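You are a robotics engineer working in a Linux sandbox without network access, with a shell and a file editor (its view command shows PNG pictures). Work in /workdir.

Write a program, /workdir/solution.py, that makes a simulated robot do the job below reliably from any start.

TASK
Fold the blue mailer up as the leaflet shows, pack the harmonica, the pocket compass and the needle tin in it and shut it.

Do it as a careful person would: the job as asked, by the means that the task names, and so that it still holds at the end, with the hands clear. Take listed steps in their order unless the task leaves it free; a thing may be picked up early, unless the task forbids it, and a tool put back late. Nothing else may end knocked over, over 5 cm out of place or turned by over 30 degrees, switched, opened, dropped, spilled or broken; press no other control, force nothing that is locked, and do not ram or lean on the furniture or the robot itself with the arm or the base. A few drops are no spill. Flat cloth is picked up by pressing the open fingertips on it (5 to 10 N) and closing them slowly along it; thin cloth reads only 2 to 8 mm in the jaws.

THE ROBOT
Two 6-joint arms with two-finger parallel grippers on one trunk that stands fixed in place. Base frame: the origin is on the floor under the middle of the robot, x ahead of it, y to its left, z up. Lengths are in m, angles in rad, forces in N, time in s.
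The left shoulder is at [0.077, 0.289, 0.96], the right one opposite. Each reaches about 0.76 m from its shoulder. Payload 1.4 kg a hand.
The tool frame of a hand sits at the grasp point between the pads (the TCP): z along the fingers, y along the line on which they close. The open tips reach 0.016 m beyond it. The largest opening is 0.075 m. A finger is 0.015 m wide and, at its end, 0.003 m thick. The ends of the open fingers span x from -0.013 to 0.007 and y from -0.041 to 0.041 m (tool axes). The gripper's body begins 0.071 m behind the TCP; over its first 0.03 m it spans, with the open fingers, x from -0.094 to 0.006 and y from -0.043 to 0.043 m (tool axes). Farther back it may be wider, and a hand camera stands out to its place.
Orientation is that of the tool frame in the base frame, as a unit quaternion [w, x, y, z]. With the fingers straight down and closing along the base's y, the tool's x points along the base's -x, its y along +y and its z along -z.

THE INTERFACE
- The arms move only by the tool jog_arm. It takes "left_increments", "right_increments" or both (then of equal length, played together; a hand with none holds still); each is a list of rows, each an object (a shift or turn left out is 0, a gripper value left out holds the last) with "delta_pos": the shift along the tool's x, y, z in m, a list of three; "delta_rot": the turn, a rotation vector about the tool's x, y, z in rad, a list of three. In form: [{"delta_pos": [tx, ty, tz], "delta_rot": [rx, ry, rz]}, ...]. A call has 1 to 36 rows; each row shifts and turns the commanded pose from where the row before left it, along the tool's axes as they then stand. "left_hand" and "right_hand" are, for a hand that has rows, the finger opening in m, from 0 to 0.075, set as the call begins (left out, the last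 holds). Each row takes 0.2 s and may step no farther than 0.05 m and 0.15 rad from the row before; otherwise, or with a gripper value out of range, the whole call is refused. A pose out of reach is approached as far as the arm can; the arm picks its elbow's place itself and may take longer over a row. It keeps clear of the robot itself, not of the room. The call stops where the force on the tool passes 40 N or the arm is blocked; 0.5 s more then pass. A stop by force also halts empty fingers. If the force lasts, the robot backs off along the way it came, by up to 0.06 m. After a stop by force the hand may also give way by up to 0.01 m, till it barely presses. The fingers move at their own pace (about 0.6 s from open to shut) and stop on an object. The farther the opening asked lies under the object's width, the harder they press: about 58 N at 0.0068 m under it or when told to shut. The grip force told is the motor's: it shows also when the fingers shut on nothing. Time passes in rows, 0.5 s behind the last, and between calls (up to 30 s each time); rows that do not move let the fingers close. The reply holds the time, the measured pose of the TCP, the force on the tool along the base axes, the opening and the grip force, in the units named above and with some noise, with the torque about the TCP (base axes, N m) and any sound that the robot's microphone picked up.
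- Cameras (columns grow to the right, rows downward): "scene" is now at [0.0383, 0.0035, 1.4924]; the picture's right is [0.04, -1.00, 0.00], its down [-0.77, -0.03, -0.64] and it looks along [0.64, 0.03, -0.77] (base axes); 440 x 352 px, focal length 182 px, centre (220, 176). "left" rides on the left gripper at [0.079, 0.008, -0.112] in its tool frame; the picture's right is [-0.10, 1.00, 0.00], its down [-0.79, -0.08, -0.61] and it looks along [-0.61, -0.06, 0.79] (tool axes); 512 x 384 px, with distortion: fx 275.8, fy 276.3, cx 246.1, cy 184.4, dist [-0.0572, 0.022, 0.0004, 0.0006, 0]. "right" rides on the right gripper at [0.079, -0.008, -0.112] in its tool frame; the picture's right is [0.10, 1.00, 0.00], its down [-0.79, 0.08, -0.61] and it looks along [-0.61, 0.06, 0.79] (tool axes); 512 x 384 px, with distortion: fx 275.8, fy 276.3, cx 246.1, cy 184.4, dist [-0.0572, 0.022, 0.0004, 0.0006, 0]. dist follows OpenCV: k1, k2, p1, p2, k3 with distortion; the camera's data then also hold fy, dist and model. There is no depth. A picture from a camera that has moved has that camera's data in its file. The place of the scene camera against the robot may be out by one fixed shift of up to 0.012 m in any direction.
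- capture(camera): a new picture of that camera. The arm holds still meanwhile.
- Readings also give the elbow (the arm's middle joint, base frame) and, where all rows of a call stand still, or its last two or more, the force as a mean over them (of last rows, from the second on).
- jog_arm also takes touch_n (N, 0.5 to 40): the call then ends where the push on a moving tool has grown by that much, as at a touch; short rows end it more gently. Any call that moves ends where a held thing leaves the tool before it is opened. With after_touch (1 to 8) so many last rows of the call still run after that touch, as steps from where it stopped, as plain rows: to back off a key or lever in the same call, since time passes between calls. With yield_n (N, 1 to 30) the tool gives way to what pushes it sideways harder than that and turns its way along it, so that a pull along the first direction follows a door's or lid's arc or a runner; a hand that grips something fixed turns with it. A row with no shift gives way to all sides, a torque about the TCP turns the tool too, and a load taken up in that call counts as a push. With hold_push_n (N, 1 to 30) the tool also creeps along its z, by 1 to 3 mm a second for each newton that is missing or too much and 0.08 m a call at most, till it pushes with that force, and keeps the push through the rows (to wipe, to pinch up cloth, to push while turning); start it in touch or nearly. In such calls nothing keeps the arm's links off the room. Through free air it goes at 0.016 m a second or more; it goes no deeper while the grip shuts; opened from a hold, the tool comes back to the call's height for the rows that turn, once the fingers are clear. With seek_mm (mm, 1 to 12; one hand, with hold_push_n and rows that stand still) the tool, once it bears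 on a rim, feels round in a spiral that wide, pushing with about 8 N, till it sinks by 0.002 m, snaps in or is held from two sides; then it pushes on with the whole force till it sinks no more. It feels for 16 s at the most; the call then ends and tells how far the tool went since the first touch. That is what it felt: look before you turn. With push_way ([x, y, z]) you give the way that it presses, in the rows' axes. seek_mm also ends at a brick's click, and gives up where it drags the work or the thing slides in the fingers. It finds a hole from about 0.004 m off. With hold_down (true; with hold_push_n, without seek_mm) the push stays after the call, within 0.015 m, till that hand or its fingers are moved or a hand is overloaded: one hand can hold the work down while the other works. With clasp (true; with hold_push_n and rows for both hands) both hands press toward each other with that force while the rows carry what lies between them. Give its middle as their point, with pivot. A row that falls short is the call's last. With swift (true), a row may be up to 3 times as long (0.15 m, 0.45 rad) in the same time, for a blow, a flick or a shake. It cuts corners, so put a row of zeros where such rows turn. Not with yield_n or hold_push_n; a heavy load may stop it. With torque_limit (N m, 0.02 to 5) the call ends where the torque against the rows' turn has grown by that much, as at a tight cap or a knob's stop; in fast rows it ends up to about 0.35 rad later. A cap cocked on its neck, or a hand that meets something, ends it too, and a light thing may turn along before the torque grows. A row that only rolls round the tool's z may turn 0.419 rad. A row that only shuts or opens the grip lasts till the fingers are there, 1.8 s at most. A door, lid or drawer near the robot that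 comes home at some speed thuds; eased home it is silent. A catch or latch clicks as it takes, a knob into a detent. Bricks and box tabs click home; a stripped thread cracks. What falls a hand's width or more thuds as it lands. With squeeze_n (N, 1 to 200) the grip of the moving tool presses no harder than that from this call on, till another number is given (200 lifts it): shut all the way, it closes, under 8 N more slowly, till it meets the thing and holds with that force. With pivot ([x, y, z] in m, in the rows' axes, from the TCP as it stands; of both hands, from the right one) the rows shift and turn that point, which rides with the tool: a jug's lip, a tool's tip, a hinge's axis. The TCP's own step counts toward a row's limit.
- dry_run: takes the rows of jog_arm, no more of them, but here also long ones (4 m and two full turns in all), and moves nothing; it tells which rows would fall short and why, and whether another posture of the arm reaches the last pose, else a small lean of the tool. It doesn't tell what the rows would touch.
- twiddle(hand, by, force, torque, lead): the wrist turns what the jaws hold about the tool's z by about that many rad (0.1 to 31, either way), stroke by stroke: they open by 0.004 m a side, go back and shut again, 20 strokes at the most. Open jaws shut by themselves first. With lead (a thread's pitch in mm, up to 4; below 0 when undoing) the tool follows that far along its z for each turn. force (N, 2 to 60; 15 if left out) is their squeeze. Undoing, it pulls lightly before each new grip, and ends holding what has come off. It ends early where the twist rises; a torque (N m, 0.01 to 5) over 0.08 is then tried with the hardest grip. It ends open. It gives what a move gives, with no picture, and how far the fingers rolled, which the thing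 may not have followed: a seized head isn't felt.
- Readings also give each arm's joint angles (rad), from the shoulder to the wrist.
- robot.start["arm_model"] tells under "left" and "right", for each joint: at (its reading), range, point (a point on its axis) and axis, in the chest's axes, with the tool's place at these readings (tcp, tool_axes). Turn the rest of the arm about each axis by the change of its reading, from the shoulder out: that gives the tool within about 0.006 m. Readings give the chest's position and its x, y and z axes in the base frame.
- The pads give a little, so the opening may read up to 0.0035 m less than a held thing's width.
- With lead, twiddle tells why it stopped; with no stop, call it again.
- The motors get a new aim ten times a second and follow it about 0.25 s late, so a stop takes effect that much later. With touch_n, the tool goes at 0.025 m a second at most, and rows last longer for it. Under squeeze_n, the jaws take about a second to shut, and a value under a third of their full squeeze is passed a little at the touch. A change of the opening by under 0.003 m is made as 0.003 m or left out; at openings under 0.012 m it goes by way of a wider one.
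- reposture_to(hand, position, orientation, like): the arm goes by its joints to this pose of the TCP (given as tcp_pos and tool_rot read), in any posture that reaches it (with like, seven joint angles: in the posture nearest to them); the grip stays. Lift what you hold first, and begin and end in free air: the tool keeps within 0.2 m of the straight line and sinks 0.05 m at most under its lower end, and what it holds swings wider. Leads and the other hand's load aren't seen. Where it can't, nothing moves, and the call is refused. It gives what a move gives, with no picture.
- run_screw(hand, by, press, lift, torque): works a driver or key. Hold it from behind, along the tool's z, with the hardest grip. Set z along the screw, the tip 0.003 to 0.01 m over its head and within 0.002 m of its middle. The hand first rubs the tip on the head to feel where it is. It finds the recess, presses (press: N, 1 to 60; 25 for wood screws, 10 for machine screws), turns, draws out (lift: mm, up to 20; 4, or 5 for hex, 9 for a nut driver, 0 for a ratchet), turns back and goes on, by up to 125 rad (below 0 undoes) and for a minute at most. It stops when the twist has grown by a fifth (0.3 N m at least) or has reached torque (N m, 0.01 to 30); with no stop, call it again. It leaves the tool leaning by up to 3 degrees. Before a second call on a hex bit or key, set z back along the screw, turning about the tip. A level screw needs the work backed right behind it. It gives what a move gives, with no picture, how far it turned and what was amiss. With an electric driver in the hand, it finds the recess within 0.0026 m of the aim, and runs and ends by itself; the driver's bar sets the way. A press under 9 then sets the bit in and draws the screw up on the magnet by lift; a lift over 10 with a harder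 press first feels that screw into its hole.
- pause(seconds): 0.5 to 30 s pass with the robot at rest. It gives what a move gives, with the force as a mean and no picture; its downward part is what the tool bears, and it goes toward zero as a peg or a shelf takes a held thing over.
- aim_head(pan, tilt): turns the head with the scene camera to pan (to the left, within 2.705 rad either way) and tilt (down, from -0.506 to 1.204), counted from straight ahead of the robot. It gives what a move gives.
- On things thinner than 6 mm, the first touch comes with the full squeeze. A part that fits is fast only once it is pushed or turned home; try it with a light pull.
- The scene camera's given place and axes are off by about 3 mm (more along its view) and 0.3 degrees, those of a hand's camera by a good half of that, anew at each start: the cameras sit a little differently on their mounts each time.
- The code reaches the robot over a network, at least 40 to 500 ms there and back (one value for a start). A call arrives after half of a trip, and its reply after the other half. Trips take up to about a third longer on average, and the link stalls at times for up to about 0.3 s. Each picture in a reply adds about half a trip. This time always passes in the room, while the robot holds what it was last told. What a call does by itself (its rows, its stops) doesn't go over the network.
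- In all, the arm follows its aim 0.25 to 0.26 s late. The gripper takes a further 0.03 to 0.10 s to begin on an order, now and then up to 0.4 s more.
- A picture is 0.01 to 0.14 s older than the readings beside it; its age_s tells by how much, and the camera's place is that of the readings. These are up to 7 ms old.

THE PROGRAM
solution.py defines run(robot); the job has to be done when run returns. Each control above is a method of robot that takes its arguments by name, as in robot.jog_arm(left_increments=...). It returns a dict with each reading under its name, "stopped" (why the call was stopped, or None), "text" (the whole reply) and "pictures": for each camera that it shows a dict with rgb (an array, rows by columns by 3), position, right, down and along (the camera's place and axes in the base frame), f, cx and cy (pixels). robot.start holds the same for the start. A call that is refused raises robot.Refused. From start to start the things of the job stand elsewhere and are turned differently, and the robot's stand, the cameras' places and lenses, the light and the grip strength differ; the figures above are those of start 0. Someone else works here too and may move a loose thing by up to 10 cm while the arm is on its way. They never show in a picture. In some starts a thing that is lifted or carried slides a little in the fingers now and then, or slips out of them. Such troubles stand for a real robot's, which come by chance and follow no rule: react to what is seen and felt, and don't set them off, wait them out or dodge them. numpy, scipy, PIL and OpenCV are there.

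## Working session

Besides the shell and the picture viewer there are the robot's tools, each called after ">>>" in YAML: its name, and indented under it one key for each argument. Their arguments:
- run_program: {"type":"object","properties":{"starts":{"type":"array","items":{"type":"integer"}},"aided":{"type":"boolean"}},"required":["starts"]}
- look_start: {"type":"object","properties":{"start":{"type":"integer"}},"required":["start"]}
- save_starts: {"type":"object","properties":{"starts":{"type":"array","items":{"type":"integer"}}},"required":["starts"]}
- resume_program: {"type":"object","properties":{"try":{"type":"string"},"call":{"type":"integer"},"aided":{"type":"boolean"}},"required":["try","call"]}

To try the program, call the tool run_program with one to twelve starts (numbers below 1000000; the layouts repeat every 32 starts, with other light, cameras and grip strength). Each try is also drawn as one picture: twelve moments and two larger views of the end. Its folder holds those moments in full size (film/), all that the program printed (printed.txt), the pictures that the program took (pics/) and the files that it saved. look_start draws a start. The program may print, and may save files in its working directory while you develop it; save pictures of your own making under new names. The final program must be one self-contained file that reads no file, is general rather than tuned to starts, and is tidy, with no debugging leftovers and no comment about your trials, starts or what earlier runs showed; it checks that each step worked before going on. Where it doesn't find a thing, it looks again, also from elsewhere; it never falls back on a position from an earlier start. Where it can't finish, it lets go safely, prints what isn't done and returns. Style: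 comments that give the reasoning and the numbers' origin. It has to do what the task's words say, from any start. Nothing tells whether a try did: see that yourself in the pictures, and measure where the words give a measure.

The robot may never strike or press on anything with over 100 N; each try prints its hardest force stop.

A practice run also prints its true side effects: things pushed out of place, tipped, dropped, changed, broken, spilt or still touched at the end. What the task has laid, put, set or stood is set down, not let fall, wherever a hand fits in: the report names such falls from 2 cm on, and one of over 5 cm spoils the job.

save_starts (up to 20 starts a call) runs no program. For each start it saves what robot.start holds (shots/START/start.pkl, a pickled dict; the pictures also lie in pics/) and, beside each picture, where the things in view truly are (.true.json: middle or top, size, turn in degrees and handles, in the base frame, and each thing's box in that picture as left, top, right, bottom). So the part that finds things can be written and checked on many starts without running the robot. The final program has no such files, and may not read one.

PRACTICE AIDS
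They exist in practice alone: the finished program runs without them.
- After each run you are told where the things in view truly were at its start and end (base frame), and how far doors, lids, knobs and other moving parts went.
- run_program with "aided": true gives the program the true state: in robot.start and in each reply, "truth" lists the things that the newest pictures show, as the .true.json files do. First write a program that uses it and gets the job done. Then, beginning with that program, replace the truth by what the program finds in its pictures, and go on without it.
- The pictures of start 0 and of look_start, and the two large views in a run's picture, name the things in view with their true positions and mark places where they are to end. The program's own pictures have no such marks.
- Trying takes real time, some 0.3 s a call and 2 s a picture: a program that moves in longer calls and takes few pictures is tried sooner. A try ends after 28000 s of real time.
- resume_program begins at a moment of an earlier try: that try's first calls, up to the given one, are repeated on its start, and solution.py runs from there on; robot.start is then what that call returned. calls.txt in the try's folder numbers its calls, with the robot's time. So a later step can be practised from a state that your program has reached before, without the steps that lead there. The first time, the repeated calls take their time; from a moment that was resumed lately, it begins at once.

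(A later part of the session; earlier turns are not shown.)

```bash
cd /workdir && cat dev/f_room.py dev/m_work.py
```

```text
def tints_of(view, mailer):
    """Log ratios red/green and green/blue, less the wood's, and log brightness; NaN on the robot and the mailer."""
    red, green, blue = np.moveaxis(np.log(cv2.GaussianBlur(view.rgb.astype(np.float32), (0, 0), 0.7) + 8), 2, 0)
    tints = np.dstack([red - green, green - blue, green])
    tints[cv2.dilate(view.hidden | view.shadow(mailer), np.ones((5, 5), np.uint8)) > 0] = np.nan
    wood = tints[tints[..., 0] + tints[..., 1] > 0.3]
    return tints - (np.median(wood, 0) if len(wood) else np.zeros(3, np.float32))


def mosaic(views, layers, middle, half, step, height):
    """One layer for each view, laid onto a level plane; their median drops what only one of them shows."""
    tops = np.sort([view.from_above(layer, middle, half, step, height, np.nan, steep=True) for view, layer in zip(views, layers)], 0)
    count = np.isfinite(tops).sum(0)[None]
    return (np.take_along_axis(tops, np.maximum(count - 1, 0) // 2, 0) + np.take_along_axis(tops, count // 2 % len(tops), 0))[0] / 2


def disc(radius):
    return cv2.getStructuringElement(cv2.MORPH_ELLIPSE, (2 * radius + 1,) * 2)


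class Thing:
    """One of the things to pack (mm). It is known by a patch of colour: the harmonica's steel lid, the compass's dial,
    the whole red tin. tint mixes the two log ratios to about 1 on that patch and 0 on wood; patch is its length,
    width, corner radius and depth, and level the height of its middle."""

    def __init__(self, name, length, width, tint, patch, level):
        self.name, self.length, self.width = name, length * MM, width * MM
        self.tint, self.patch, self.level = np.float32([*tint, 0]), patch, level * MM
        self.round = length == width
        self.pos, self.yaw = None, 0.0   # on the table; of a round thing, yaw is where its loop points

    def search(self, views, tints, middle, half, step, yaws, allowed=None, floor=TABLE):
        """Score, place and turn of the best match: each sixth of the patch has the tint, and none of the rim around."""
        size = int((self.patch[0] / 2 + 16) * MM / step) + 1
        half = np.round(np.array(half) / step) * step
        top = mosaic(views, [t @ self.tint for t in tints], middle, half + size * step, step, floor + self.level)
        top = np.clip(np.nan_to_num(top), -0.3, 1.5).astype(np.float32)
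        grid = np.moveaxis(np.mgrid[-size:size + 1, -size:size + 1], 0, 2) * step / MM
        # One slanting view draws the patch out by its depth.
        slant = (middle - views[0].pos[:2]) / (views[0].pos[2] - floor) * (len(views) == 1) * self.patch[3] / 2
        corner, radius, best = np.array(self.patch[:2]) / 2, self.patch[2], (-np.inf,)
        for yaw in [self.yaw] if self.round else yaws:
            local = np.array([grid + s * slant for s in (0, -1, -0.5, 0.5, 1)]) @ rot_z(yaw)[:2, :2]
            beyond = np.abs(local) - corner + radius
            outside = (np.linalg.norm(np.maximum(beyond, 0), axis=3) + np.minimum(beyond.max(3), 0)).min(0) - radius
            within = np.clip(0.5 - outside * MM / step, 0, 1)
            sixth = np.round(np.arctan2(local[0, ..., 1] / corner[1], local[0, ..., 0] / corner[0]) / (60 * DEG)) % 6
            face, rim = ([cv2.filter2D(top, -1, part / part.sum())[size:-size, size:-size]
                          for part in (area * (sixth == k) for k in range(6))] for area in (within, (1 - within) * (outside < 8)))
            score = (np.min(face, 0) - np.max(rim, 0) + np.mean(face, 0) - np.mean(rim, 0)) / 2
            places = middle - half + np.moveaxis(np.indices(score.shape), 0, 2) * step
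            if allowed:
                score = score * allowed(places)
            if score.max() > best[0]:
                best = score.max(), places[np.unravel_index(score.argmax(), score.shape)], yaw
        return best

    def cloud(self):
        spots = np.mgrid[-1:1:9j, -1:1:5j].reshape(2, -1).T
        spots = spots[np.linalg.norm(spots, axis=1) <= 1.1] if self.round else spots
        return np.c_[self.pos + spots * (self.length / 2, self.width / 2) @ rot_z(self.yaw)[:2, :2].T, np.full(len(spots), TABLE + 0.014)]

    def find_loop(self, view, tints):
        """The brass loop is the yellowest spot just outside the case; it sits half way up."""
        turns = np.arange(-180, 180, 5)
        ring = np.array([[(*self.pos, TABLE + 0.009) + rot_z(a) @ (r * MM, 0, 0) for r in (26, 27.5, 29)] for a in turns])
        pixels = view.project(ring)
        yellow = map_coordinates(np.nan_to_num(tints[..., 1] - tints[..., 0]), [pixels[..., 1], pixels[..., 0]], order=1).mean(1)
        self.yaw = turns[(yellow - np.minimum(np.roll(yellow, 4), np.roll(yellow, -4)).clip(0) * 2).argmax()]

    def balls(self, pos=None, yaw=None):
        """Its footprint as a row of discs (x, y, radius)."""
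        pos, yaw = (self.pos, self.yaw) if pos is None else (pos, yaw)
        reach = (self.length - self.width) / 2
        spine = np.linspace(-reach, reach, 5)[:, None] * rot_z(yaw)[:2, 0]
        return np.c_[pos + spine, np.full(5, self.width / 2 + 0.005)]


def things_to_pack():
    return [Thing('harmonica', 100, 27, (-5, 0), (88, 25, 2, 0), 17), Thing('pocket compass', 48, 48, (-5, 0), (42, 42, 21, 0), 15),
            Thing('needle tin', 48, 36, (3, -3), (48, 36, 3, 16), 8)]


class Table:
    """The bare wood around the mailer, as a grid of cells."""
    MIDDLE, HALF, CELL = np.array([0.5, 0.0]), np.array([0.39, 0.75]), 0.005

    def __init__(self, views, tints, mailer):
        # Whatever stands on the table has sharp edges in colour or brightness; the grain and the glare have none.
        layers = [np.where(cv2.dilate(np.isnan(t[..., 0]).astype(np.uint8), disc(2)), np.float32('nan'),
                           cv2.morphologyEx(np.nan_to_num(t), cv2.MORPH_GRADIENT, disc(2)) @ np.float32([2, 0, 1])) for t in tints]
        sharp = mosaic(views, layers, self.MIDDLE, self.HALF, self.CELL, TABLE)
        self.places = self.MIDDLE - self.HALF + np.moveaxis(np.indices(sharp.shape), 0, 2) * self.CELL
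        self.plain, self.seed = sharp < 0.4, self.cell(mailer.point((20, 0, 0)))
        # The front edge is the first row, from the mailer toward the robot, that is mostly twice as sharp as the grain.
        rows = np.ma.median(np.ma.masked_invalid(sharp[:, 50:250]), 1).filled(1)
        row = np.nonzero(rows[:self.seed[0]] > 2 * rows[self.seed[0]:self.seed[0] + 20].min())[0].max(initial=0)
        self.edge = self.places[row, 0, 0]
        self.plain |= self.distance(mailer.cloud()) < 0.02
        self.plain[:row + 1] = False
        self.flood(0.02)

    def cell(self, points):
        cells = np.round((np.asarray(points)[..., :2] - self.places[0, 0]) / self.CELL).astype(int)
        return tuple(np.moveaxis(np.clip(cells, 0, np.array(self.places.shape[:2]) - 1), -1, 0))

    def distance(self, points):
        mask = np.ones(self.places.shape[:2], np.uint8)
        mask[self.cell(points)] = 0
        return cv2.distanceTransform(mask, cv2.DIST_L2, 5) * self.CELL

    def flood(self, radius):
        """Bare is what a disc can reach from the mailer, specks aside."""
        size = round(radius / self.CELL)
        _, parts, stats, _ = cv2.connectedComponentsWithStats((~self.plain).astype(np.uint8))
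        plain = (self.plain | (stats[:, cv2.CC_STAT_AREA] < 30)[parts]).astype(np.uint8)
        _, parts = cv2.connectedComponents(cv2.erode(plain, disc(size)))
        self.bare = cv2.dilate((parts == parts[self.seed]).astype(np.uint8), disc(size + size // 4)) & plain > 0
        self.off_bare = self.distance(self.places[self.bare])
        beyond = ~self.bare & (self.places[..., 0] > self.edge + 0.03)
        self.off_clutter = self.distance(self.places[beyond])
        # For the hands: the radio kit on the right is 0.1 m high, the leaflet and the wall are taller.
        foot = self.places[beyond & (self.off_bare < 0.06)][::3]
        self.cloud = np.vstack([np.c_[foot, np.full(len(foot), TABLE + z)][(foot[:, 1] > -0.38) | (z < 0.11)]
                                for z in np.arange(0.01, 0.3, 0.03)])

    def take_out(self, things):
        for thing in things:
            self.plain |= (self.distance(thing.balls()) < thing.width / 2 + 0.03) & (self.places[..., 0] > self.edge)
        self.seed = self.cell((self.edge + 0.15, self.places[self.seed][1]))
        self.flood(0.06)

    def near_bare(self, points):
        return self.off_bare[self.cell(points)] < 0.045

    def room(self, points):
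        """How far points are from the wall, the leaflet and the kit."""
        return self.off_clutter[self.cell(points)]


TIP = (0, 0, 14)   # between the fingers' ends (mm, tool axes)
FLEX = 0.2 * MM    # how far the fingertips give per newton without the joints' readings showing it


class Finger:
    """A point of a hand (mm, tool axes) that pushes card along stations: (point, orientation, push, ways of yielding).
    It keeps the further push that was needed along each of these ways, up to the most given for it."""

    def __init__(self, arm, tip, most):
        self.arm, self.tip, self.most = arm, tip, np.array(most, float)
        self.extra = np.zeros(len(most))

    def way(self, stations=()):
        way = Way(self.arm, self.tip)
        for point, rot, push, ways in stations:
            push = six(push) + self.extra @ [six(w) for w in ways]
            way.to(point + FLEX * push[:3], rot, push=push)
        return way

    def make_up(self, ways):
        self.extra = np.clip(self.extra + 0.8 * self.arm.lacking(*ways), -self.most, self.most)


class Worker:
    """The robot at the table: what it knows of the scene, how it looks, and how it gets about."""

    def __init__(self, robot):
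        self.robot = robot
        self.body = Body(robot)
        self.left, self.right = self.arms = self.body.arms
        self.eyes = {arm: Camera(robot.start, arm.hand, arm) for arm in self.arms}
        self.eyes[None] = Camera(robot.start, 'scene')
        self.box = self.table = None
        self.things = things_to_pack()
        self.fast = set()   # creases that the folded sides hold

    # ---- getting about

    def obstacles(self, but=None, lowest=0.0):
        clouds = [np.zeros((1, 3))] + [thing.cloud() for thing in self.things if thing.pos is not None and thing is not but]
        clouds += [self.table.cloud] if self.table else []
        clouds = np.vstack(clouds + ([self.box.cloud()] if self.box else []))
        return cKDTree(clouds[(clouds[:, 2] > TABLE + lowest) | (clouds[:, 2] == 0)])

    @staticmethod
    def gaps(tree, balls):
        """How far balls are from these obstacles, and from the plate that the arms stand on."""
        plate = np.linalg.norm(np.maximum(balls[..., [0, 2]] - (0.153, 0.93), 0), axis=-1)
        return np.minimum(tree.query(balls[..., :3], distance_upper_bound=0.09)[0], plate) - balls[..., 3]

    def travel(self, arm, pos, rot, tip=(0, 0, 0), opening=None):
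        """Take a hand through free air to a pose. Where the direct way passes close by something, try detours
        that back out from the start and come in to the goal from above, from the side or from the robot."""
        tree, other, way = self.obstacles(), self.body.other(arm).balls(), Way(arm, tip)
        goal = arm.posture(pos, rot, way.tip)
        widest = max(arm.gap, opening or 0)
        ends, random = [(q, *arm.pose(q)) for q in (way.q, goal)], np.random.default_rng(0)

        def judge(shifts):
            postures = [arm.chain.solve(at + shift, axes, q, 0.05, rounds=6)[0] for (q, at, axes), shift in zip(ends, shifts) if shift.any()]
            balls = np.array([arm.balls(q, widest) for q in [way.q] + arm.between([way.q, *postures, goal])])
            gaps = np.minimum(self.gaps(tree, balls), balls[..., 2] - balls[..., 3] - TABLE + 0.008)
            gaps = np.minimum(gaps.min(1), [room_between(b, other) - 0.008 for b in balls])
            # 30 mm are wanted, as the hand trails its aim; near the ends, only as much as can be won there.
            rows = np.arange(len(gaps))
            lack = np.maximum(np.minimum(0.03, np.minimum(gaps[0] + 0.006 * rows, gaps[-1] + 0.006 * rows[::-1])) - gaps, 0)
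            return lack.max() + 0.1 * lack.sum() + 1e-4 * len(gaps), ((gaps > 0.004) | (lack < 0.004)).all(), shifts, postures + [goal]

        def detour(axes, most):
            return unit(random.random(4) ** 3 @ [-axes[:, 2], UP, (0, arm.side, 0), (-1, 0, 0)]) * random.uniform(0.03, most)

        best = judge(np.zeros((2, 3)))
        for attempt in range(300):
            if best[1] and best[0] < 0.007 + 2e-4 * attempt:
                break
            if attempt > 10 and attempt % 2:
                shifts = best[2] + random.normal(0, 0.03, (2, 3))
            else:
                shifts = np.array([detour(axes, min(0.3, 0.13 + 0.003 * attempt)) * (random.random() < 0.8) for _, _, axes in ends])
            best = min(best, judge(shifts), key=lambda judged: (not judged[1], judged[0]))
        else:
            raise Trouble('the %s hand finds no free way' % arm.hand)
        if attempt > 70: print('   travel', arm.hand, attempt, best[:2], caller())
        self.body.follow(way.through(best[3]), openings=None if opening is None else {arm: opening})

    def aside(self, *arms):
        """Out of the head's view of the table's middle, with the hand's camera turned to it."""
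        for arm in arms:
            pos = np.array([0.30, 0.33 * arm.side, 0.97])
            if np.linalg.norm(arm.pose(arm.q_aim)[0] - pos) > 0.005:
                self.travel(arm, pos, rot_z(-20 * arm.side) @ DOWN)

    def steer(self, tracks, chunk=2, astray=np.inf):
        """Take fingers along their stations together, making up for their lag after every few."""
        for first in range(0, len(next(iter(tracks.values()))), chunk):
            self.body.follow(*(finger.way(stations[first:first + chunk]) for finger, stations in tracks.items()))
            WATCH(self, tracks, first)
            for finger, stations in tracks.items():
                if np.linalg.norm(finger.arm.lag()[:3]) > astray:
                    return False
                finger.make_up(stations[first:first + chunk][-1][3])
        return True

    def ease(self, arm):
        """Stop pushing, where the hand now is."""
        self.body.follow(Way(arm, arm.tip / MM).by(-arm.lag()[:3], push=np.zeros(6), rows=2))

    def let_go(self, arm, opening=0.03, back=0.06):
        self.ease(arm)
        self.body.rest(arm, rows=2, opening=opening, squeeze_n=200)
        way = Way(arm)
        self.body.follow(way.by(-back * way.rot[:, 2], speed=0.015))

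    def hand(self, arm, lean=0.0, pitch=0.0):
        """A hand's orientation, square to the mailer: its wrist leans to its own side and pitches toward the robot."""
        return rot_z((self.box.yaw + 45) % 90 - 45) @ rot_x(-lean * arm.side) @ rot_y(-pitch) @ DOWN

    @staticmethod
    def bearing(arm, point):
        """Direction (degrees) and distance of a point from the arm's foot."""
        away = point[:2] - arm.chain.point[0, :2]
        return np.arctan2(away[1], away[0]) / DEG, np.linalg.norm(away)

    def outreach(self, arm, point):
        """Fingers down with the camera toward the arm's foot, pitched as far as the reach needs."""
        yaw, distance = self.bearing(arm, point)
        return rot_z(yaw) @ rot_y(-np.interp(distance, (0.40, 0.63, 0.72), (5, 42, 60))) @ DOWN

    # ---- looking

    def look(self, arm=None):
        camera = self.eyes[arm]
        return View(camera, self.robot.capture(camera=camera.name)['pictures'][camera.name], self.arms)

    def look_from(self, arm, pos, rot):
        self.travel(arm, np.array(pos), rot, opening=0.075)
        self.body.settle(arm, within=3 * MM, rounds=1)
        return self.look(arm)

    def look_over(self, arm):
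        """Three views from high up that together show this hand's half of the table."""
        return [self.look_from(arm, (x, y * arm.side, z), rot_z(yaw * arm.side) @ rot_y(-pitch) @ DOWN)
                for x, y, z, yaw, pitch in ((0.27, 0.30, 1.0, 12, -8), (0.42, 0.22, 1.0, -10, 12), (0.38, 0.32, 0.98, 18, 3))]

    def survey(self):
        """Find the flat blank, and use its known outline to calibrate the arms and the cameras."""
        self.aside(*self.arms)
        self.robot.aim_head(pan=0.0, tilt=1.05)
        views, high = [self.look()], []
        box, share = search_flat(views[0], (0.43, 0.0), 0.3, np.arange(-180, 180, 4))
        if share < 0.6:
            raise Trouble('no flat blue blank in sight')
        self.box = box = refine(box, views, doubts_of(0.02, 5), box, (8, 6, 4), slack=0)
        middle = box.point((45, 0, 0))
        for arm in self.arms:
            for x, y, z, yaw, pitch, lean in [(0.32, 0.14, 0.93, -35, 0, 0), (0.26, 0.05, 0.88, -15, 10, 0), (0.30, 0.0, 0.90, 0, 20, 25),
                                              (0.42, 0.16, 0.90, -80, 10, 0), (0.46, 0.14, 0.90, -100, 0, -15), (0.40, 0.14, 0.84, -90, 45, 0),
                                              (0.36, 0.20, 0.84, -60, 25, 0), (0.36, 0.0, 0.84, 0, 10, 45), (0.30, -0.05, 0.95, 20, 10, 30)]:
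                rot = rot_x(-lean * arm.side) @ rot_z(yaw * arm.side) @ rot_y(-pitch) @ DOWN
                pos = np.array([x + (middle[0] - 0.47) / 2, y * arm.side + middle[1] / 2, z])
                if arm.reaches(pos, rot):
                    views.append(self.look_from(arm, pos, rot))
                    align(views[-1], box)
            high += self.look_over(arm)
            self.aside(arm)
        box = calibrate(box, views)
        for view in high:
            view.place()
            mark_edges(view, box, 6)
        self.box = calibrate(box, views + high)
        misses = np.concatenate([view.miss for view in views[1:]])
        print('   calibration: median miss %.2f px, %d marks' % (np.median(np.abs(misses)), len(misses)))
        if np.median(np.abs(misses)) > 0.8:
            raise Trouble('the pictures of the blank do not agree')
        for arm in self.arms:
            tie_fingertips([view for view in views if view.camera.arm is arm])
        for view in views + high:
            view.place()
        return views[1:] + high

    def measure(self, *arms, loose=(), doubt=24, shift=5 * MM):
        """Fit the mailer anew to pictures by these hands (None: the head). Loose creases may be far from where
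        they are expected; if much wood is seen where the mailer should be, search farther."""
        views, prior = [self.look(arm) for arm in arms], self.box
        flat = {name for name in CREASES if prior.point(PANELS[name].outline, name)[:, 2].max() < TABLE + 0.001}
        creases = {name: doubt if name in loose else 0 if name in self.fast | flat else 6 if prior.folds[name] > 10 else 3 for name in CREASES}
        doubts = doubts_of(shift, shift / (2.5 * MM), creases)
        self.box = refine(scan(prior, views, doubts), views, doubts, prior)
        wood, covered = sum(view.misfit(self.box) for view in views)
        MEASURED(self, views, prior, doubts, wood / max(covered, 1))
        if wood > 0.1 * covered and shift < 0.05:
            self.box = prior
            self.measure(*dict.fromkeys((*arms, None)), loose=loose, doubt=doubt, shift=0.05)
```

```bash
cd /workdir && cat dev/n_pack.py dev/o_place.py
```

```text
GRASP = (-1, 0, 10)    # the point of the pads that holds a thing (mm, tool axes) ...
GRASP_HEIGHT = 0.010   # ... this far above its underside, which leaves the fingertips 4 mm over the table


class Packer(Worker):
    """Finds, picks up and sets down the three things."""

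    def find_things(self, things, views, tints):
        for thing in things:
            others = [other.pos for other in self.things if other.pos is not None and other is not thing]

            def allowed(places):
                return self.table.near_bare(places) & np.all([np.linalg.norm(places - p, axis=2) > 0.025 for p in others], 0)

            score, pos, yaw = thing.search(views, tints, np.array([0.5, 0.0]), (0.33, 0.69), 3 * MM, np.arange(-90, 90, 10), allowed)
            print('   found', thing.name, '%.2f' % score, pos * 1e3, yaw)
            thing.pos, thing.yaw = (pos, yaw) if score > 0.3 else (None, 0.0)

    def search_table(self, things):
        """Look the whole table over again for things that are not where they were."""
        self.aside(*self.arms)
        views = []
        for arm in self.arms:
            views += self.look_over(arm)
            self.aside(arm)
        self.find_things(things, views, [tints_of(view, self.box) for view in views])

    def spot(self, arm, thing):
        """Look for the thing within 12 cm of where it was, then place it to a millimetre."""
        views = [self.look(arm)]
        tints = [tints_of(views[0], self.box)]
        _, pos, yaw = thing.search(views, tints, thing.pos, 0.12, 3 * MM, np.arange(-90, 90, 7.5), self.table.near_bare)
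        score, pos, yaw = thing.search(views, tints, pos, 0.006, MM, yaw + np.arange(-9, 10, 1.5))
        SPOTTED(self, thing, views[0], score, pos, yaw)
        if score < 0.35:
            return False
        thing.pos, thing.yaw = pos, yaw
        if thing.round:
            thing.find_loop(views[0], tints[0])
        return True

    def fits(self, arm, pos, rot, opening, tree):
        """Whether the open hand can come down on a place, and lift off from it."""
        at = np.r_[pos, TABLE + GRASP_HEIGHT]
        postures = [arm.reaches(p, rot, GRASP) for p in (at, at + 0.04 * UP, at - 0.085 * rot[:, 2])]
        return all(postures) and self.gaps(tree, np.array([arm.balls(q[0], opening) for q in postures])).min() > 0.004

    @staticmethod
    def opening_for(thing):
        return min(0.075, thing.width + 0.024)

    def grips(self, thing, tilts):
        """The ways to take a thing, best first: hand, the hand's turn on the table, and its pitch and lean."""
        tree, found = self.obstacles(thing, lowest=0.008), []
        for arm in self.arms:
            bearing, distance = self.bearing(arm, thing.pos)
            for yaw in bearing + np.arange(-90, 91, 15) if thing.round else thing.yaw + np.array([0, 180]):
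                cost = abs(wrap(yaw - bearing)) / 90 + 6 * distance
                if thing.round:   # keep the loop from under the fingers, and at best toward the robot
                    loop = abs(wrap(thing.yaw - yaw))
                    cost += 3 * (abs(loop - 90) < 35) + 0.5 * (loop < 35)
                found += [(cost + 0.4 * rank, arm, yaw, tilt) for rank, tilt in enumerate(tilts)]
        for _, arm, yaw, (pitch, lean) in sorted(found, key=lambda grip: grip[0]):
            tilt = rot_x(lean) @ rot_y(-pitch) @ DOWN
            if self.fits(arm, thing.pos, rot_z(yaw) @ tilt, self.opening_for(thing), tree):
                yield arm, yaw, tilt

    def pick(self, thing, tilts):
        """Take a thing and lift it by 3 cm. Returns the hand, its turn and its tilt, or None where no such grip fits."""
        body, hovering = self.body, None
        for _ in range(8):
            if thing.pos is None:
                self.search_table([thing])
                hovering = None
                continue
            grip = next(self.grips(thing, tilts), None)
            if grip is None:
                return None
            arm, yaw, tilt = grip
            rot, at = rot_z(yaw) @ tilt, np.r_[thing.pos, TABLE + GRASP_HEIGHT]
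            hover = at - 0.085 * rot[:, 2]
            if hovering is not arm or np.linalg.norm(arm.pose(arm.q_aim, arm.tip)[0] - hover) > 0.02:
                self.aside(body.other(arm))
                self.travel(arm, hover, rot, GRASP, self.opening_for(thing))
                body.settle(arm, within=2 * MM, rounds=2)
                hovering = arm
                if not self.spot(arm, thing):
                    thing.pos = None
                continue
            hovering = None
            body.follow(Way(arm, GRASP).to(hover, rot).to(at - 0.025 * rot[:, 2], speed=0.015))
            body.settle(arm, within=1.5 * MM)
            body.follow(Way(arm, GRASP).to(at, speed=0.006))
            body.settle(arm, within=1.5 * MM, rounds=2)
            if arm.lag()[2] > -0.006:   # else a finger has come down on the thing
                body.rest(arm, rows=5, opening=0, squeeze_n=25)
                body.follow(Way(arm, GRASP).by(0.03 * UP * self.holds(arm, thing), speed=0.008))
            print('   pick', thing.name, arm.hand, 'gap %.1f' % (arm.gap * 1e3))
            if self.holds(arm, thing):
                arm.load = np.c_[(thing.cloud()[::2] - 0.005 * UP - at) @ rot + np.array(GRASP) * MM, np.full(len(thing.cloud()[::2]), 0.008)]
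                thing.pos, thing.yaw = None, thing.yaw - yaw
                return grip
            self.let_go(arm, self.opening_for(thing))
        raise Trouble('the %s could not be picked up' % thing.name)

    @staticmethod
    def holds(arm, thing):
        return -0.004 < arm.gap - thing.width < 0.007

    def offset(self, arm, thing):
        """How far ahead of the pads' middle the held thing sits, as seen over bare wood."""
        self.body.settle(arm, within=3 * MM, rounds=1)
        view, (pos, rot) = self.look(arm), arm.pose(tip=np.array(GRASP) * MM)
        ahead = cross(rot[:, 1], UP)
        yaw = np.arctan2(ahead[1], ahead[0]) / DEG
        score, seen, _ = thing.search([view], [tints_of(view, Mailer(-9, 0, 0))], pos[:2], 0.02, MM, [yaw], floor=pos[2] - GRASP_HEIGHT)
        print('   in hand %.2f' % score, (seen - pos[:2]) @ rot_z(yaw)[:2, :2] * 1e3)
        return (seen - pos[:2]) @ unit(ahead[:2]) if score > 0.35 else 0.0

    def set_down(self, arm, thing, at, rot, opening):
        """Lower the held thing the last bit and open the fingers; False where it has left them before."""
        body = self.body
        body.follow(Way(arm, GRASP).to(at + 0.008 * UP, rot, speed=0.008))
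        body.settle(arm, within=1.5 * MM, rounds=2)
        body.follow(Way(arm, GRASP).to(at, speed=0.004))
        held, arm.load = self.holds(arm, thing), Arm.load
        body.rest(arm, rows=3, opening=opening, squeeze_n=200)
        return held

    def park(self, thing, keep_out):
        """Move a thing to the nearest place that keeps off these points and where the hand can take it again."""
        tilts = [(22, 0), (10, 0), (0, 0), (32, 0), (10, 10), (10, -10), (42, 0), (10, 20), (10, -20)]
        grip = self.pick(thing, tilts)
        if grip is None:
            return self.rake(thing)
        arm, _, tilt = grip
        here, table = arm.pose()[0][:2], self.table
        taken = table.distance(np.vstack([keep_out] + [other.cloud()[:, :2] for other in self.things if other.pos is not None]))
        places, tree, load, arm.load = table.places[::2, ::2].reshape(-1, 2), self.obstacles(lowest=0.008), arm.load, Arm.load
        reach = np.linalg.norm(places - arm.chain.point[0, :2], axis=1)
        places = places[(reach < 0.53) & (reach > 0.25) & (table.room(places) > 0.06) & (taken[table.cell(places)] > thing.width / 2 + 0.015)]
        for pos in places[np.argsort(np.linalg.norm(places - here, axis=1) - 2 * np.minimum(taken[table.cell(places)], 0.06))]:
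            yaw = self.bearing(arm, pos)[0]
            discs = thing.balls(pos, yaw)
            if ((taken[table.cell(discs)] > discs[:, 2] + 0.012) & (discs[:, 0] - discs[:, 2] > table.edge + 0.015)).all() and \
                    all(self.fits(arm, pos, rot_z(yaw) @ t, self.opening_for(thing), tree) for t in (tilt, rot_y(-22) @ DOWN)):
                break
        else:
            pos, yaw = here, grip[1]
        print('   park', thing.name, here * 1e3, pos * 1e3)
        arm.load, rot, at = load, rot_z(yaw) @ tilt, np.r_[pos, TABLE + GRASP_HEIGHT]
        self.travel(arm, at + 0.03 * UP, rot, GRASP)
        held = self.set_down(arm, thing, at, rot, self.opening_for(thing))
        self.body.follow(Way(arm, GRASP).by(-0.085 * rot[:, 2], speed=0.015))
        thing.pos, thing.yaw = pos, thing.yaw + yaw
        if not (held and self.spot(arm, thing)):
            self.search_table([thing])

    def rake(self, thing):
        raise Trouble('the %s is out of reach' % thing.name)

    def in_box(self, arm, thing, u, v, spin):
        """Whether something lies at this place in the mailer. The harmonica's lid mirrors the blue card, so a
        tenth of the outline in another colour counts."""
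        view = self.look(arm)
        corners = np.mgrid[-1:2:2, -1:2:2, 0:2].reshape(3, -1).T * (thing.length / MM / 2, thing.width / MM / 2, 17)
        mask = np.zeros_like(view.hidden)
        view.paint(mask, view.project(self.box.point(corners @ rot_z(spin).T + (u, v, CARD))))
        other = view.blueness[mask > view.hidden] < 0.03
        print('   in box', thing.name, other.mean(), len(other))
        return other.sum() > 0.1 * len(other)

    def pack(self, thing, u, v, pitch, lean=0.0):
        """Lay a thing at (u, v) on the mailer's floor: lengthwise from front to back, or with a lean across the back."""
        body = self.body
        for _ in range(5):
            grip = self.pick(thing, [(pitch, 0), (pitch - 7, 0), (pitch + 7, 0)])
            if grip is None:
                self.park(thing, self.box.cloud()[:, :2])
                continue
            arm, _, tilt = grip
            ahead = self.offset(arm, thing)
            spin = -90 * arm.side if lean else 0
            box = self.box
            rot = rot_z(box.yaw) @ rot_y(-lean) @ rot_z(spin) @ tilt
            at = box.point((u, v, CARD + 11 + lean / 6)) - ahead * box.way(rot_z(spin)[:, 0])
            self.travel(arm, at + box.way((-0.025, 0, 0.11)), rot, GRASP)
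            body.follow(Way(arm, GRASP).to(at + 0.066 * UP, speed=0.012))
            body.settle(arm, within=1.5 * MM)
            self.set_down(arm, thing, at, rot, thing.width + 0.009)
            body.follow(Way(arm, GRASP).by(box.way((-0.003, 0, 0.03)), speed=0.008).by(box.way((-0.022, 0, 0.08)), speed=0.012))
            self.travel(arm, box.point((-35, 40 * arm.side, 130)), self.hand(arm, 0, 0), opening=0.075)
            if self.in_box(arm, thing, u, v, spin):
                return
        raise Trouble('the %s is not in the mailer' % thing.name)


FRONT, BACK, LID, TUCK = 'front wall', 'back wall', 'lid', 'tuck flap'
PIVOT = np.array([40.0, 0, 0])   # the flat blank fits in a circle of 237 mm about this point


class Placer(Packer):
    """Makes room on the table and slides the flat blank to where both hands can work on it."""

    def take_stock(self):
        views = self.survey()
        tints = [tints_of(view, self.box) for view in views]
        self.table = table = Table(views, tints, self.box)
        self.find_things(self.things, views, tints)
        for _ in range(2):
            lost = [thing for thing in self.things if thing.pos is None]
            if lost:
                self.search_table(lost)
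        for thing in self.things:
            if thing.pos is None:
                raise Trouble('the %s is nowhere to be seen' % thing.name)
        table.take_out(self.things)
        self.choose_places()

    def choose_places(self):
        """The work is done near x = 0.42, where both arms reach best, and midway between the wall and the kit."""
        table = self.table
        strip = table.places[table.bare & (np.abs(table.places[..., 0] - 0.48) < 0.06)][:, 1]
        y = np.clip(np.percentile(strip, (2, 98)).mean() - 0.03, -0.06, 0.05)
        x = max(0.42, table.edge + 0.10)
        while table.room((x, min(y, 0) + 0.04)) < 0.252 and x > table.edge + 0.07:
            x -= 0.005
        self.crosswise = x, min(y, 0), 90.0                      # the lid to the left
        self.lengthwise = max(0.42, table.edge + 0.10), y, 0.0   # the lid away from the robot
        print('   edge %.3f' % table.edge, 'C %.3f %.3f' % (x, y), 'span', np.percentile(strip, (2, 98)) * 1e3)

    def stroke(self, box):
        """The next stroke toward the crosswise place, in five stages: of those that keep the blank 12 mm from the
        leaflet, the one that leaves the least to do."""
        shift = (Mailer(*self.crosswise).point(PIVOT) - box.point(PIVOT))[:2]
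        spin = wrap(self.crosswise[2] - box.yaw)
        if np.linalg.norm(shift) < 0.012 and abs(spin) < 4:
            return []
        shares = [(a / (np.linalg.norm(shift) // 0.14 + 1), b / (abs(spin) // 55 + 1)) for b in (1, 0.5, 0) for a in (1, 0.5)]
        for a, b in shares:
            stages = [Mailer(*(box.point(PIVOT)[:2] + s * a * shift - rot_z(yaw)[:2] @ PIVOT * MM), yaw)
                      for s in np.linspace(0, 1, 5) for yaw in [box.yaw + s * b * spin]]
            rooms = [self.table.room(stage.cloud()).min() for stage in stages]
            if min(rooms) >= min(0.012, rooms[0]):
                break
        return stages

    def clear_table(self):
        """Move the things that lie where the blank will pass, or where the hands will work close over the table."""
        clouds, stages = [], [self.box]
        while stages and len(clouds) < 40:
            clouds += [stage.cloud() for stage in stages]
            stages = self.stroke(stages[-1])
        places = self.table.places.reshape(-1, 2)
        work = np.zeros(len(places), bool)
        for (x, y, _), right, left in ((self.crosswise, -0.3, 0.4), (self.lengthwise, -0.35, 0.35)):
            ahead, beside = (places - (x, y)).T
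            work |= (np.hypot(ahead, beside) < 0.235) | ((ahead > -0.06) & (ahead < 0.10) & (beside > right) & (beside < left))
        keep_out = np.vstack([cloud[:, :2] for cloud in clouds] + [places[work]])
        distance = self.table.distance(keep_out)
        for _ in range(8):
            for thing in self.things:
                if thing.pos is None or distance[self.table.cell(thing.cloud())].min() < 0.01:
                    self.park(thing, keep_out)
                    break
            else:
                return

    def slide(self, stages):
        """A fingertip of each hand presses on the blank with 7 N, and both carry it through the stages."""
        body, tip, paths = self.body, (4, 0, 14), {}
        spots = np.array([(u, v, CARD) for u in range(-100, 251, 10) for v in range(-200, 201, 10)
                          if abs(v) <= (200 if abs(u) <= 30 else 110 if abs(u) <= 80 else 60)])
        tracks = np.array([stage.point(spots) for stage in stages])
        for arm in self.arms:
            cost = np.linalg.norm(tracks[..., :2] - (0.40, self.crosswise[1] + 0.02 + 0.17 * arm.side), axis=2).max(0)
            cost += 5 * np.maximum(self.table.edge + 0.025 - tracks[..., 0].min(0), 0)
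            paths[arm] = path = tracks[:, cost.argmin()]
            self.travel(arm, path[0] + 0.05 * UP, self.outreach(arm, path[0]), tip, 0)
        body.settle(*self.arms, within=3 * MM, rounds=1)
        self.measure(None, *self.arms)
        if np.linalg.norm(self.box.point(spots) - tracks[0], axis=1).max() > 0.012:
            return
        body.follow(*(Way(arm, tip).to(path[0] + 0.008 * UP, speed=0.012).to(path[0], speed=0.004).to(push=-7 * UP, rows=2)
                      for arm, path in paths.items()))
        ways = [Way(arm, tip) for arm in paths]
        rows = int(max(np.linalg.norm(path[1] - path[0]) for path in paths.values()) / 0.008) + 1
        for way, path in zip(ways, paths.values()):
            way.to(push=-7 * UP + 4 * unit(path[1] - path[0]), rows=2)   # 4 N is about what the blank drags with
            for before, point in zip(path, path[1:]):
                way.to(point, self.outreach(way.arm, point), push=-7 * UP + 4 * unit(point - before), rows=rows)
        body.follow(*ways)
        body.follow(*(Way(arm, tip).by(-arm.lag()[:3] * (1, 1, 0), push=-7 * UP, rows=2).to(push=np.zeros(3), rows=2)
                      .by(0.06 * UP, speed=0.012) for arm in self.arms))
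        self.box = stages[-1]
        self.measure(None, *self.arms, shift=0.02)

    def place_blank(self):
        for _ in range(12):
            stages = self.stroke(self.box)
            if not stages:
                self.box = self.box.moved(self.box.x, self.box.y, wrap(self.box.yaw))
                return
            self.slide(stages)
        raise Trouble('the blank does not slide into place')
```

```bash
cd /workdir && cat dev/p_fold.py
```

```text
class Folder(Placer):
    """The hands' moves on the mailer. Card springs back by over a third of a bend, so each crease is bent to about
    145 degrees and held there to stay near 90."""

    def approach(self, arm, aim, tip, opening, loose=()):
        """Hover at the pose that aim() gives and measure the mailer from there, until the two agree."""
        for _ in range(3):
            pos, rot = aim()
            self.travel(arm, pos, rot, tip, opening)
            self.body.settle(arm, within=3 * MM, rounds=1)
            self.measure(None, *self.arms, loose=loose)
            if np.linalg.norm(aim()[0] - pos) < 0.015:
                break

    # ---- holding the mailer

    def hold(self, arm, spot, panel='floor', lean=35, pitch=10, force=21, brace=5, via=(0, 0, 0.07)):
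        """Press the shut fingers on a panel that lies on the table, braced against the other hand's push."""
        body, tip = self.body, (5, 3 * arm.side, 14)
        self.aside(body.other(arm))
        self.approach(arm, lambda: (self.box.point((*spot, CARD), panel) + self.box.way(via), self.hand(arm, lean, pitch)), tip, 0)
        point = self.box.point((*spot, CARD), panel)
        body.follow(Way(arm, tip).to(point + 0.012 * UP, self.hand(arm, lean, pitch), speed=0.02))
        body.settle(arm, within=2 * MM, rounds=2)
        body.follow(Way(arm, tip).to(point, speed=0.005).to(push=-force * UP - brace * arm.side * self.hand(arm)[:, 1], rows=4))

    def unhold(self, arm, via=(0, 0, 0.08)):
        self.body.follow(Way(arm, arm.tip / MM).by(-arm.lag()[:3] * (1, 1, 0), push=np.zeros(6), rows=3).by(self.box.way(via), speed=0.015))

    def pinch(self, arm, name, grip, opening, folds):
        """Take a panel by its faces, coming in along the fingers. The jaws set the creases to these folds.
        grip(mailer) gives the pose."""
        def hover():
            pos, rot = grip(self.box.folded(folds))
            return pos - 0.075 * rot[:, 2], rot

        self.aside(self.body.other(arm))
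        self.approach(arm, hover, TIP, opening)
        self.box = self.box.folded(folds)
        pos, rot = grip(self.box)
        self.body.follow(Way(arm, TIP).to(pos - 0.06 * rot[:, 2], rot, speed=0.012))
        self.body.settle(arm, within=2 * MM, rounds=2)
        self.body.follow(Way(arm, TIP).to(pos, speed=0.012))
        self.close_on(arm, name)

    def close_on(self, arm, name):
        """Shut gently, in two steps, and note where the hand sits on the panel."""
        thickness = 9 * MM if name == 'floor' else CARD * MM
        self.body.settle(arm, within=1.5 * MM, rounds=2)
        self.body.rest(arm, opening=thickness + 0.006)
        self.body.rest(arm, rows=3, opening=0)
        print('   pinch', name, arm.hand, '%.1f' % (arm.gap * 1e3))
        if not -0.002 < arm.gap - thickness < 0.002:
            raise Trouble('the %s hand has missed the %s' % (arm.hand, name))
        pos, rot = arm.pose(arm.q_aim, np.array(TIP) * MM)
        self.held = name, self.box.local(pos, name), self.box.frame(name)[0].T @ rot

    def pinch_front(self, arm):
        """Take the standing front wall from above, the hand leaning away along it."""
        tilt = rot_x(-30 * arm.side) @ rot_z(-90 * arm.side) @ DOWN
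        self.pinch(arm, FRONT, lambda box: (box.point((-90, 45 * arm.side, CARD / 2), FRONT), rot_z(box.yaw) @ tilt), 0.036, {FRONT: 90})

    def pinch_tuck(self, arm):
        """Take the tuck flap from above. That holds the lid, leaning back a little so that its wings clear the sides."""
        tilt = rot_y(-10) @ rot_x(-30 * arm.side) @ rot_z(-90 * arm.side) @ DOWN
        self.pinch(arm, TUCK, lambda box: (box.point((232, 35 * arm.side, CARD / 2), TUCK), rot_z(box.yaw) @ tilt), 0.06, {LID: -6, TUCK: 16})

    def pinch_side(self, arm):
        self.pinch(arm, 'floor', lambda box: (box.point((-5, 85 * arm.side, 32)), self.hand(arm, 0, 28)), 0.04, {})

    def pinch_ear(self, arm):
        """Take the folded back ear from above and bear down on it, which sets the back wall upright."""
        name = arm.hand + ' back ear'

        def grip(box):
            rot = box.frame(name)[0] @ box.folded({BACK: 90}).frame(name)[0].T @ self.hand(arm, 0, 40)
            return box.point((82, 115 * arm.side, CARD / 2), name), rot

        self.pinch(arm, name, grip, 0.036, {name: 90})
        self.carry(arm, self.box.sweep([BACK], [self.box.folds[BACK]], [90.1], step=4))

    def carry(self, arm, states):
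        """Take the pinched panel through these states of the mailer."""
        (name, spot, rot), way = self.held, Way(arm, TIP)
        for box in states:
            way.to(box.point(spot, name), box.frame(name)[0] @ rot, push=np.zeros(6))
        self.body.follow(way)
        self.box = states[-1]

    def move_to(self, arm, place):
        start, end = self.box.state()[:3], np.array(place)
        count = int(max(abs(end - start)[2] / 3, np.linalg.norm((end - start)[:2]) / 0.01)) + 2
        self.carry(arm, [self.box.moved(*at) for at in np.linspace(start, end, count)])
        self.body.settle(arm, within=1.5 * MM, rounds=3)

    def press_down(self, arm):
        self.body.follow(Way(arm, TIP).to(push=-12 * UP, rows=3))

    def roll_box(self, arm, angle):
        """Tip the pinched mailer about the edge of its floor on the holder's side."""
        name, spot, rot = self.held
        edge, spin = self.box.point((0, 88 * arm.side, 0)), turn(self.box.way((1, 0, 0)), -angle * arm.side * DEG)
        pos, rot = edge + spin @ (self.box.point(spot, name) - edge), spin @ self.box.frame(name)[0] @ rot
        self.body.follow(Way(arm, TIP).to(push=np.zeros(6), rows=2).to(pos + angle * MM * UP, rot, rows=4))
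        self.body.settle(arm, within=1.5 * MM, rounds=2)

    # ---- bending creases

    def lift(self, arm, name, spot, moment, end_on=12.0):
        """Start a flat flap: a pad presses end-on against its cut edge and carries it up to 44 degrees by friction.
        The first 21 degrees of a bend are elastic; the crease's moment (N m) grows over them."""
        body, panel, gap = self.body, PANELS[name], 30
        tip, spot = (1, gap / 2 * arm.side, 14), np.array([*spot, 0.0])
        radius = (spot - panel.hinge) @ panel.outward * MM
        self.approach(arm, lambda: (self.box.point(spot + 10 * panel.outward, name) + 0.06 * UP, self.hand(arm, 8)), tip, gap * MM)
        box, rot = self.box, self.hand(arm, 8)
        start, outward = box.point(spot, name), box.way(panel.outward, name)
        body.follow(Way(arm, tip).to(start + 0.007 * (outward + UP), rot, speed=0.015))
        body.settle(arm, within=2 * MM, rounds=2)
        body.follow(Way(arm, tip).to(start + 0.005 * outward, push=-3 * UP, speed=0.004).to(start, push=-3 * UP - 5 * outward, rows=3)
                    .to(push=-3 * UP - end_on * outward, rows=3).to(push=-end_on * outward, rows=2))

        def station(fold, share):
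            bent = box.folded({name: fold})
            along, normal = bent.way(panel.outward, name), bent.way(UP, name)
            return bent.point(spot, name), rot, normal * share * moment / radius - end_on * along, [normal]

        finger, rest = Finger(arm, tip, [7]), box.folds[name]
        if self.steer({finger: [station(fold, min(1, (fold - rest) / 21)) for fold in np.arange(rest + 2, 45, 2)]}, 3, astray=0.022):
            self.steer({finger: [station(44 - 21 * s, 1 - s) for s in np.linspace(0.2, 1, 5)]}, 5)
        self.box = box.folded({name: 12})
        body.follow(Way(arm, tip).to(push=np.zeros(3), rows=3).by(0.025 * self.box.way(panel.outward, name), speed=0.01).by(0.04 * UP, speed=0.02))

    def tilt_up(self, arm, name, spot, angle, pitch=8, seconds=0, holder=None):
        """Slide one finger's pad under a flap's edge and raise it. Where the flap lies flat, the hand that holds the
        mailer tips it for that moment."""
        body, gap, panel = self.body, 40, PANELS[name]
        tip = (3, gap / 2 * arm.side, 16)

        def under(out):
            point = self.box.point((*spot, 0), name) + out * self.box.way(panel.outward)
            return np.r_[point[:2], TABLE + 0.006 if holder else max(TABLE + 0.004, point[2] - 0.008)]

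        self.approach(arm, lambda: (under(0.04) + 0.05 * UP, self.hand(arm, 53, pitch)), tip, gap * MM)
        box, outward = self.box, self.box.way(panel.outward)
        if holder:
            self.roll_box(holder, 5)
        body.follow(Way(arm, tip).to(under(0.033), self.hand(arm, 53, pitch), speed=0.012))
        body.settle(arm, within=1.5 * MM, rounds=2)
        body.follow(Way(arm, tip).to(under(0.008), speed=0.005))
        if holder:
            self.roll_box(holder, 0)
            self.press_down(holder)

        def station(fold):
            bent = box.folded({name: fold})
            normal, along = bent.way(UP, name), bent.way(panel.outward, name)
            return bent.point((*spot, 0), name), self.hand(arm, np.interp(fold, (0, 120), (53, 38)), pitch), 3 * normal, [normal, along]

        self.bend(Finger(arm, tip, (9, 2.5)), station, box.folds[name], angle, seconds, 0.65 * angle)
        body.follow(Way(arm, tip).to(station(0.4 * angle)[0] + 0.01 * outward, push=np.zeros(6), speed=0.008).by(0.035 * outward, speed=0.01))
        self.box = box.folded({name: 0.6 * (angle - 9)})

    def bend(self, finger, station, first, angle, seconds, back_to):
        """Push a flap to an angle, hold it, and go back with it so that it doesn't snap."""
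        self.steer({finger: [station(fold) for fold in np.r_[np.arange(first, angle, 5), [angle] * 6]]})
        if seconds:
            self.robot.pause(seconds=seconds)
        self.steer({finger: [station(fold) for fold in np.arange(angle, back_to, -6)]})

    def scoop(self, arm, name, spot, pitch=22, opening=0.026):
        """Take a low flap by its faces: the lower finger goes under its edge and lifts it into line with the jaws."""
        body, panel = self.body, PANELS[name]

        def under(out):
            raised = self.box.folded({name: max(self.box.folds[name], 36)})
            along, normal = -raised.way(panel.outward, name), raised.way(UP, name)
            across = cross(normal, along)
            rot = np.array([across, normal, along]).T * (np.array([1, 1, 1]) if across[0] < 0 else np.array([-1, -1, 1]))
            point = self.box.point((*spot, 0), name) + out * self.box.way(panel.outward, panel.parent)
            point[2] = max(TABLE + 0.007, point[2] - 0.008)
            return point + opening / 2 * normal, rot @ rot_y(-pitch)

        self.approach(arm, lambda: (under(0.046)[0] + 0.05 * UP, under(0)[1]), TIP, opening)
        body.follow(Way(arm, TIP).to(*under(0.036), speed=0.012))
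        body.settle(arm, within=2 * MM, rounds=2)
        body.follow(Way(arm, TIP).to(under(0.006)[0], speed=0.006))
        self.box = self.box.folded({name: max(self.box.folds[name], 36)})
        body.follow(Way(arm, TIP).to(self.box.point((*spot, CARD / 2), name), speed=0.005))
        self.close_on(arm, name)

    def raise_lid(self, arm):
        """Lift the back wall by the far end of the lid; a light pull along the lid keeps the creases between straight."""
        self.scoop(arm, TUCK, (253, 0))
        box, (_, spot, rot), chain = self.box, self.held, (BACK, LID, TUCK)

        def station(bent, pull):
            return (bent.point(spot, TUCK), bent.frame(TUCK)[0] @ rot, bent.way((pull, 0, 0), LID),
                    [bent.way(UP, LID), np.r_[0, 0, 0, bent.way((0, 1, 0))]])

        finger, start = Finger(arm, TIP, (10, 0.6)), [box.folds[name] for name in chain]
        self.steer({finger: [station(bent, 1) for bent in box.sweep(chain, start, (start[0] + 15, 8, 14), (80, 8, 7), step=4)]})
        self.robot.pause(seconds=5)
        self.steer({finger: [station(bent, 0) for bent in box.sweep(chain, (80, 8, 7), (45, 2, 17), step=4)]})
        self.let_go(arm)
        self.box = box.folded({BACK: 40, LID: 0, TUCK: 17})

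    def push_wall(self, arm, name, v, angle, last_lean, pitch):
        """Reach in under a wall that is raised a little, and push it over with the shut fingertips."""
        body, tip, outward = self.body, (3, -2 * arm.side, 16), PANELS[name].outward
        spot = 99.5 * outward + (0, v, 0)

        def station(fold):
            bent = self.box.folded({name: fold})
            normal, along = bent.way(UP, name), bent.way(outward, name)
            return (bent.point(spot, name), self.hand(arm, np.interp(fold, (70, 120), (56, last_lean)), pitch),
                    normal * np.clip((fold - self.box.folds[name] + 8) / 12, 0, 4), [normal, along])

        def ahead(out, up=0.0):
            pos, rot = station(max(16, self.box.folds[name] - 25))[:2]
            return pos + self.box.way(out * outward + up * UP), rot

        far = np.interp(self.box.folds[name], (40, 80), (0.17, 0.05)) if name == BACK else 0.03   # clear of the lid
        self.approach(arm, lambda: ahead(far + 0.03, 0.02), tip, 0, loose=[name])
        body.follow(Way(arm, tip).to(*ahead(far, 0.008 * (name == BACK)), speed=0.012))
        body.settle(arm, within=2 * MM, rounds=2)
        body.follow(Way(arm, tip).to(*ahead(0), speed=0.008))
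        self.bend(Finger(arm, tip, (9, 2.5)), station, max(20, self.box.folds[name] - 20), angle, 15, 95)
        body.follow(Way(arm, tip).to(station(70)[0] + self.box.way(0.03 * outward), push=np.zeros(6), speed=0.008))
        # Near the end of the bend, the ears meet the flat side walls and are bent back a little.
        self.box = self.box.folded({name: 86, **{ear: -14 for ear in CREASES if PANELS[ear].parent == name and ear.endswith('ear')}})

    def push_flap(self, arm, name):
        """Bend an ear or a wing of the lid in with the shut fingertips."""
        body, tip, panel = self.body, (1, 0, 11), PANELS[name]
        u, v, angle, pitch, force = {FRONT: (-72, 123, 140, 15, 1.0), BACK: (72, 123, 138, 24, 1.0), LID: (172, 119, 142, 36, 1.3)}[panel.parent]

        def station(fold):
            bent = self.box.folded({name: fold})
            normal = bent.way(UP, name)
            return (bent.point((u, v * arm.side, -4), name), self.hand(arm, 52, np.interp(fold, (90, 140), (27, pitch))),
                    normal * np.clip(fold / 12, 0, force), [normal, bent.way(panel.outward, name)])

        def beside(fold, out, up):
            pos, rot = station(fold)[:2]
            return pos + self.box.way((0, out * arm.side, up)), rot

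        first = self.box.folds[name] - 20
        self.approach(arm, lambda: beside(first, 0.045, 0.035), tip, 0)
        body.follow(Way(arm, tip).to(*beside(first, 0, 0), speed=0.012))
        body.settle(arm, within=2 * MM, rounds=2)
        self.bend(Finger(arm, tip, (5, 2.5)), station, first + 6, angle, 12, 75)
        body.follow(Way(arm, tip).to(station(60)[0], push=np.zeros(6), speed=0.008).to(beside(60, 0.05, 0.03)[0], speed=0.012))
        self.box = self.box.folded({name: 84})

    def roll_in(self, arm):
        """One finger sweeps the side over its ears and down inside, both squeeze it double, and the palm between
        them presses on its top until the tabs are in the floor."""
        body, side, gap, pitch = self.body, arm.side, 50, 48
        tip = (4, -side * gap / 2, 15)

        def station(v, w, lean, force, slope):
            normal, along = (self.box.way((0, side * np.sin(a * DEG), -np.cos(a * DEG))) for a in (slope, slope - 90))
            return self.box.point((26, side * v, w)), self.hand(arm, lean, pitch), force * normal, [normal, along]

        # The path (v, w, lean, force, slope of the card) follows the inner wall's end as it swings in.
        keys = [(88.3 + 108 * np.cos(a * DEG), 108 * np.sin(a * DEG), 52, 1.5 * min(1, (a - 30) / 40), a - 180) for a in range(30, 91, 5)]
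        path = np.array([(88, 108, 52, 3, -90), (70, 102, 50, 3, -68), (55, 91, 45, 3, -45), (47, 78, 34, 3, -22),
                         (44.7, 66, 25, 3, 0), (42, 50, 15, 3, 20), (42, 33, 6, 3, 35)])
        keys += list(np.linspace(path[:-1], path[1:], 5, axis=1)[:, 1:].reshape(-1, 5))
        self.approach(arm, lambda: (station(*keys[0])[0] + self.box.way((0, 0.04 * side, 0.01)), station(*keys[0])[1]), tip, gap * MM,
                      loose=[arm.hand + ' outer wall'])
        box, stations = self.box, [station(*key) for key in keys]
        body.follow(Way(arm, tip).to(*stations[0][:2], speed=0.01))
        body.settle(arm, within=2 * MM, rounds=2)
        self.steer({Finger(arm, tip, (9, 2.5)): stations + stations[-1:] * 4})
        tip, rot = (4, 0, 15), self.hand(arm, 0, pitch)
        body.follow(Way(arm, tip).to(box.point((26, side * 72, 28)), rot, push=-2 * UP, rows=3), openings={arm: 0.036})
        body.follow(Way(arm, tip).to(box.point((26, side * 82, 22)), push=-1 * UP, rows=3), openings={arm: 0.022})
        clicked = self.seat(arm, pitch)
        self.let_go(arm, back=0.09)
        self.box = box.folded({arm.hand + name: 90 for name in (' outer wall', ' wall top', ' inner wall')})
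        return clicked

    def seat(self, arm, pitch):
        body, box, side, tip, palm = self.body, self.box, arm.side, (4, 0, 15), (6, 0, -71)
        body.heard = ''
        for twist in (0.6, 1.0, 0.4):
            torque = box.way((side * twist, 0, 0))
            body.follow(Way(arm, tip).to(box.point((26, side * 85, 20)), self.hand(arm, 0, pitch), push=np.zeros(6), rows=3))
            body.rest(arm, rows=3, opening=0)
            body.follow(Way(arm, tip).to(push=np.r_[-8 * UP, torque], rows=3))
            body.rest(arm, rows=1)
            body.rest(arm, rows=3, opening=0.012)
            body.follow(Way(arm, palm).to(box.point((-39, side * 84, 66)), self.hand(arm, -2, pitch), speed=0.004).to(push=np.r_[-22 * UP, torque], rows=3))
            body.rest(arm, rows=3)
            if 'click' in body.heard:
                return True
        return False
```

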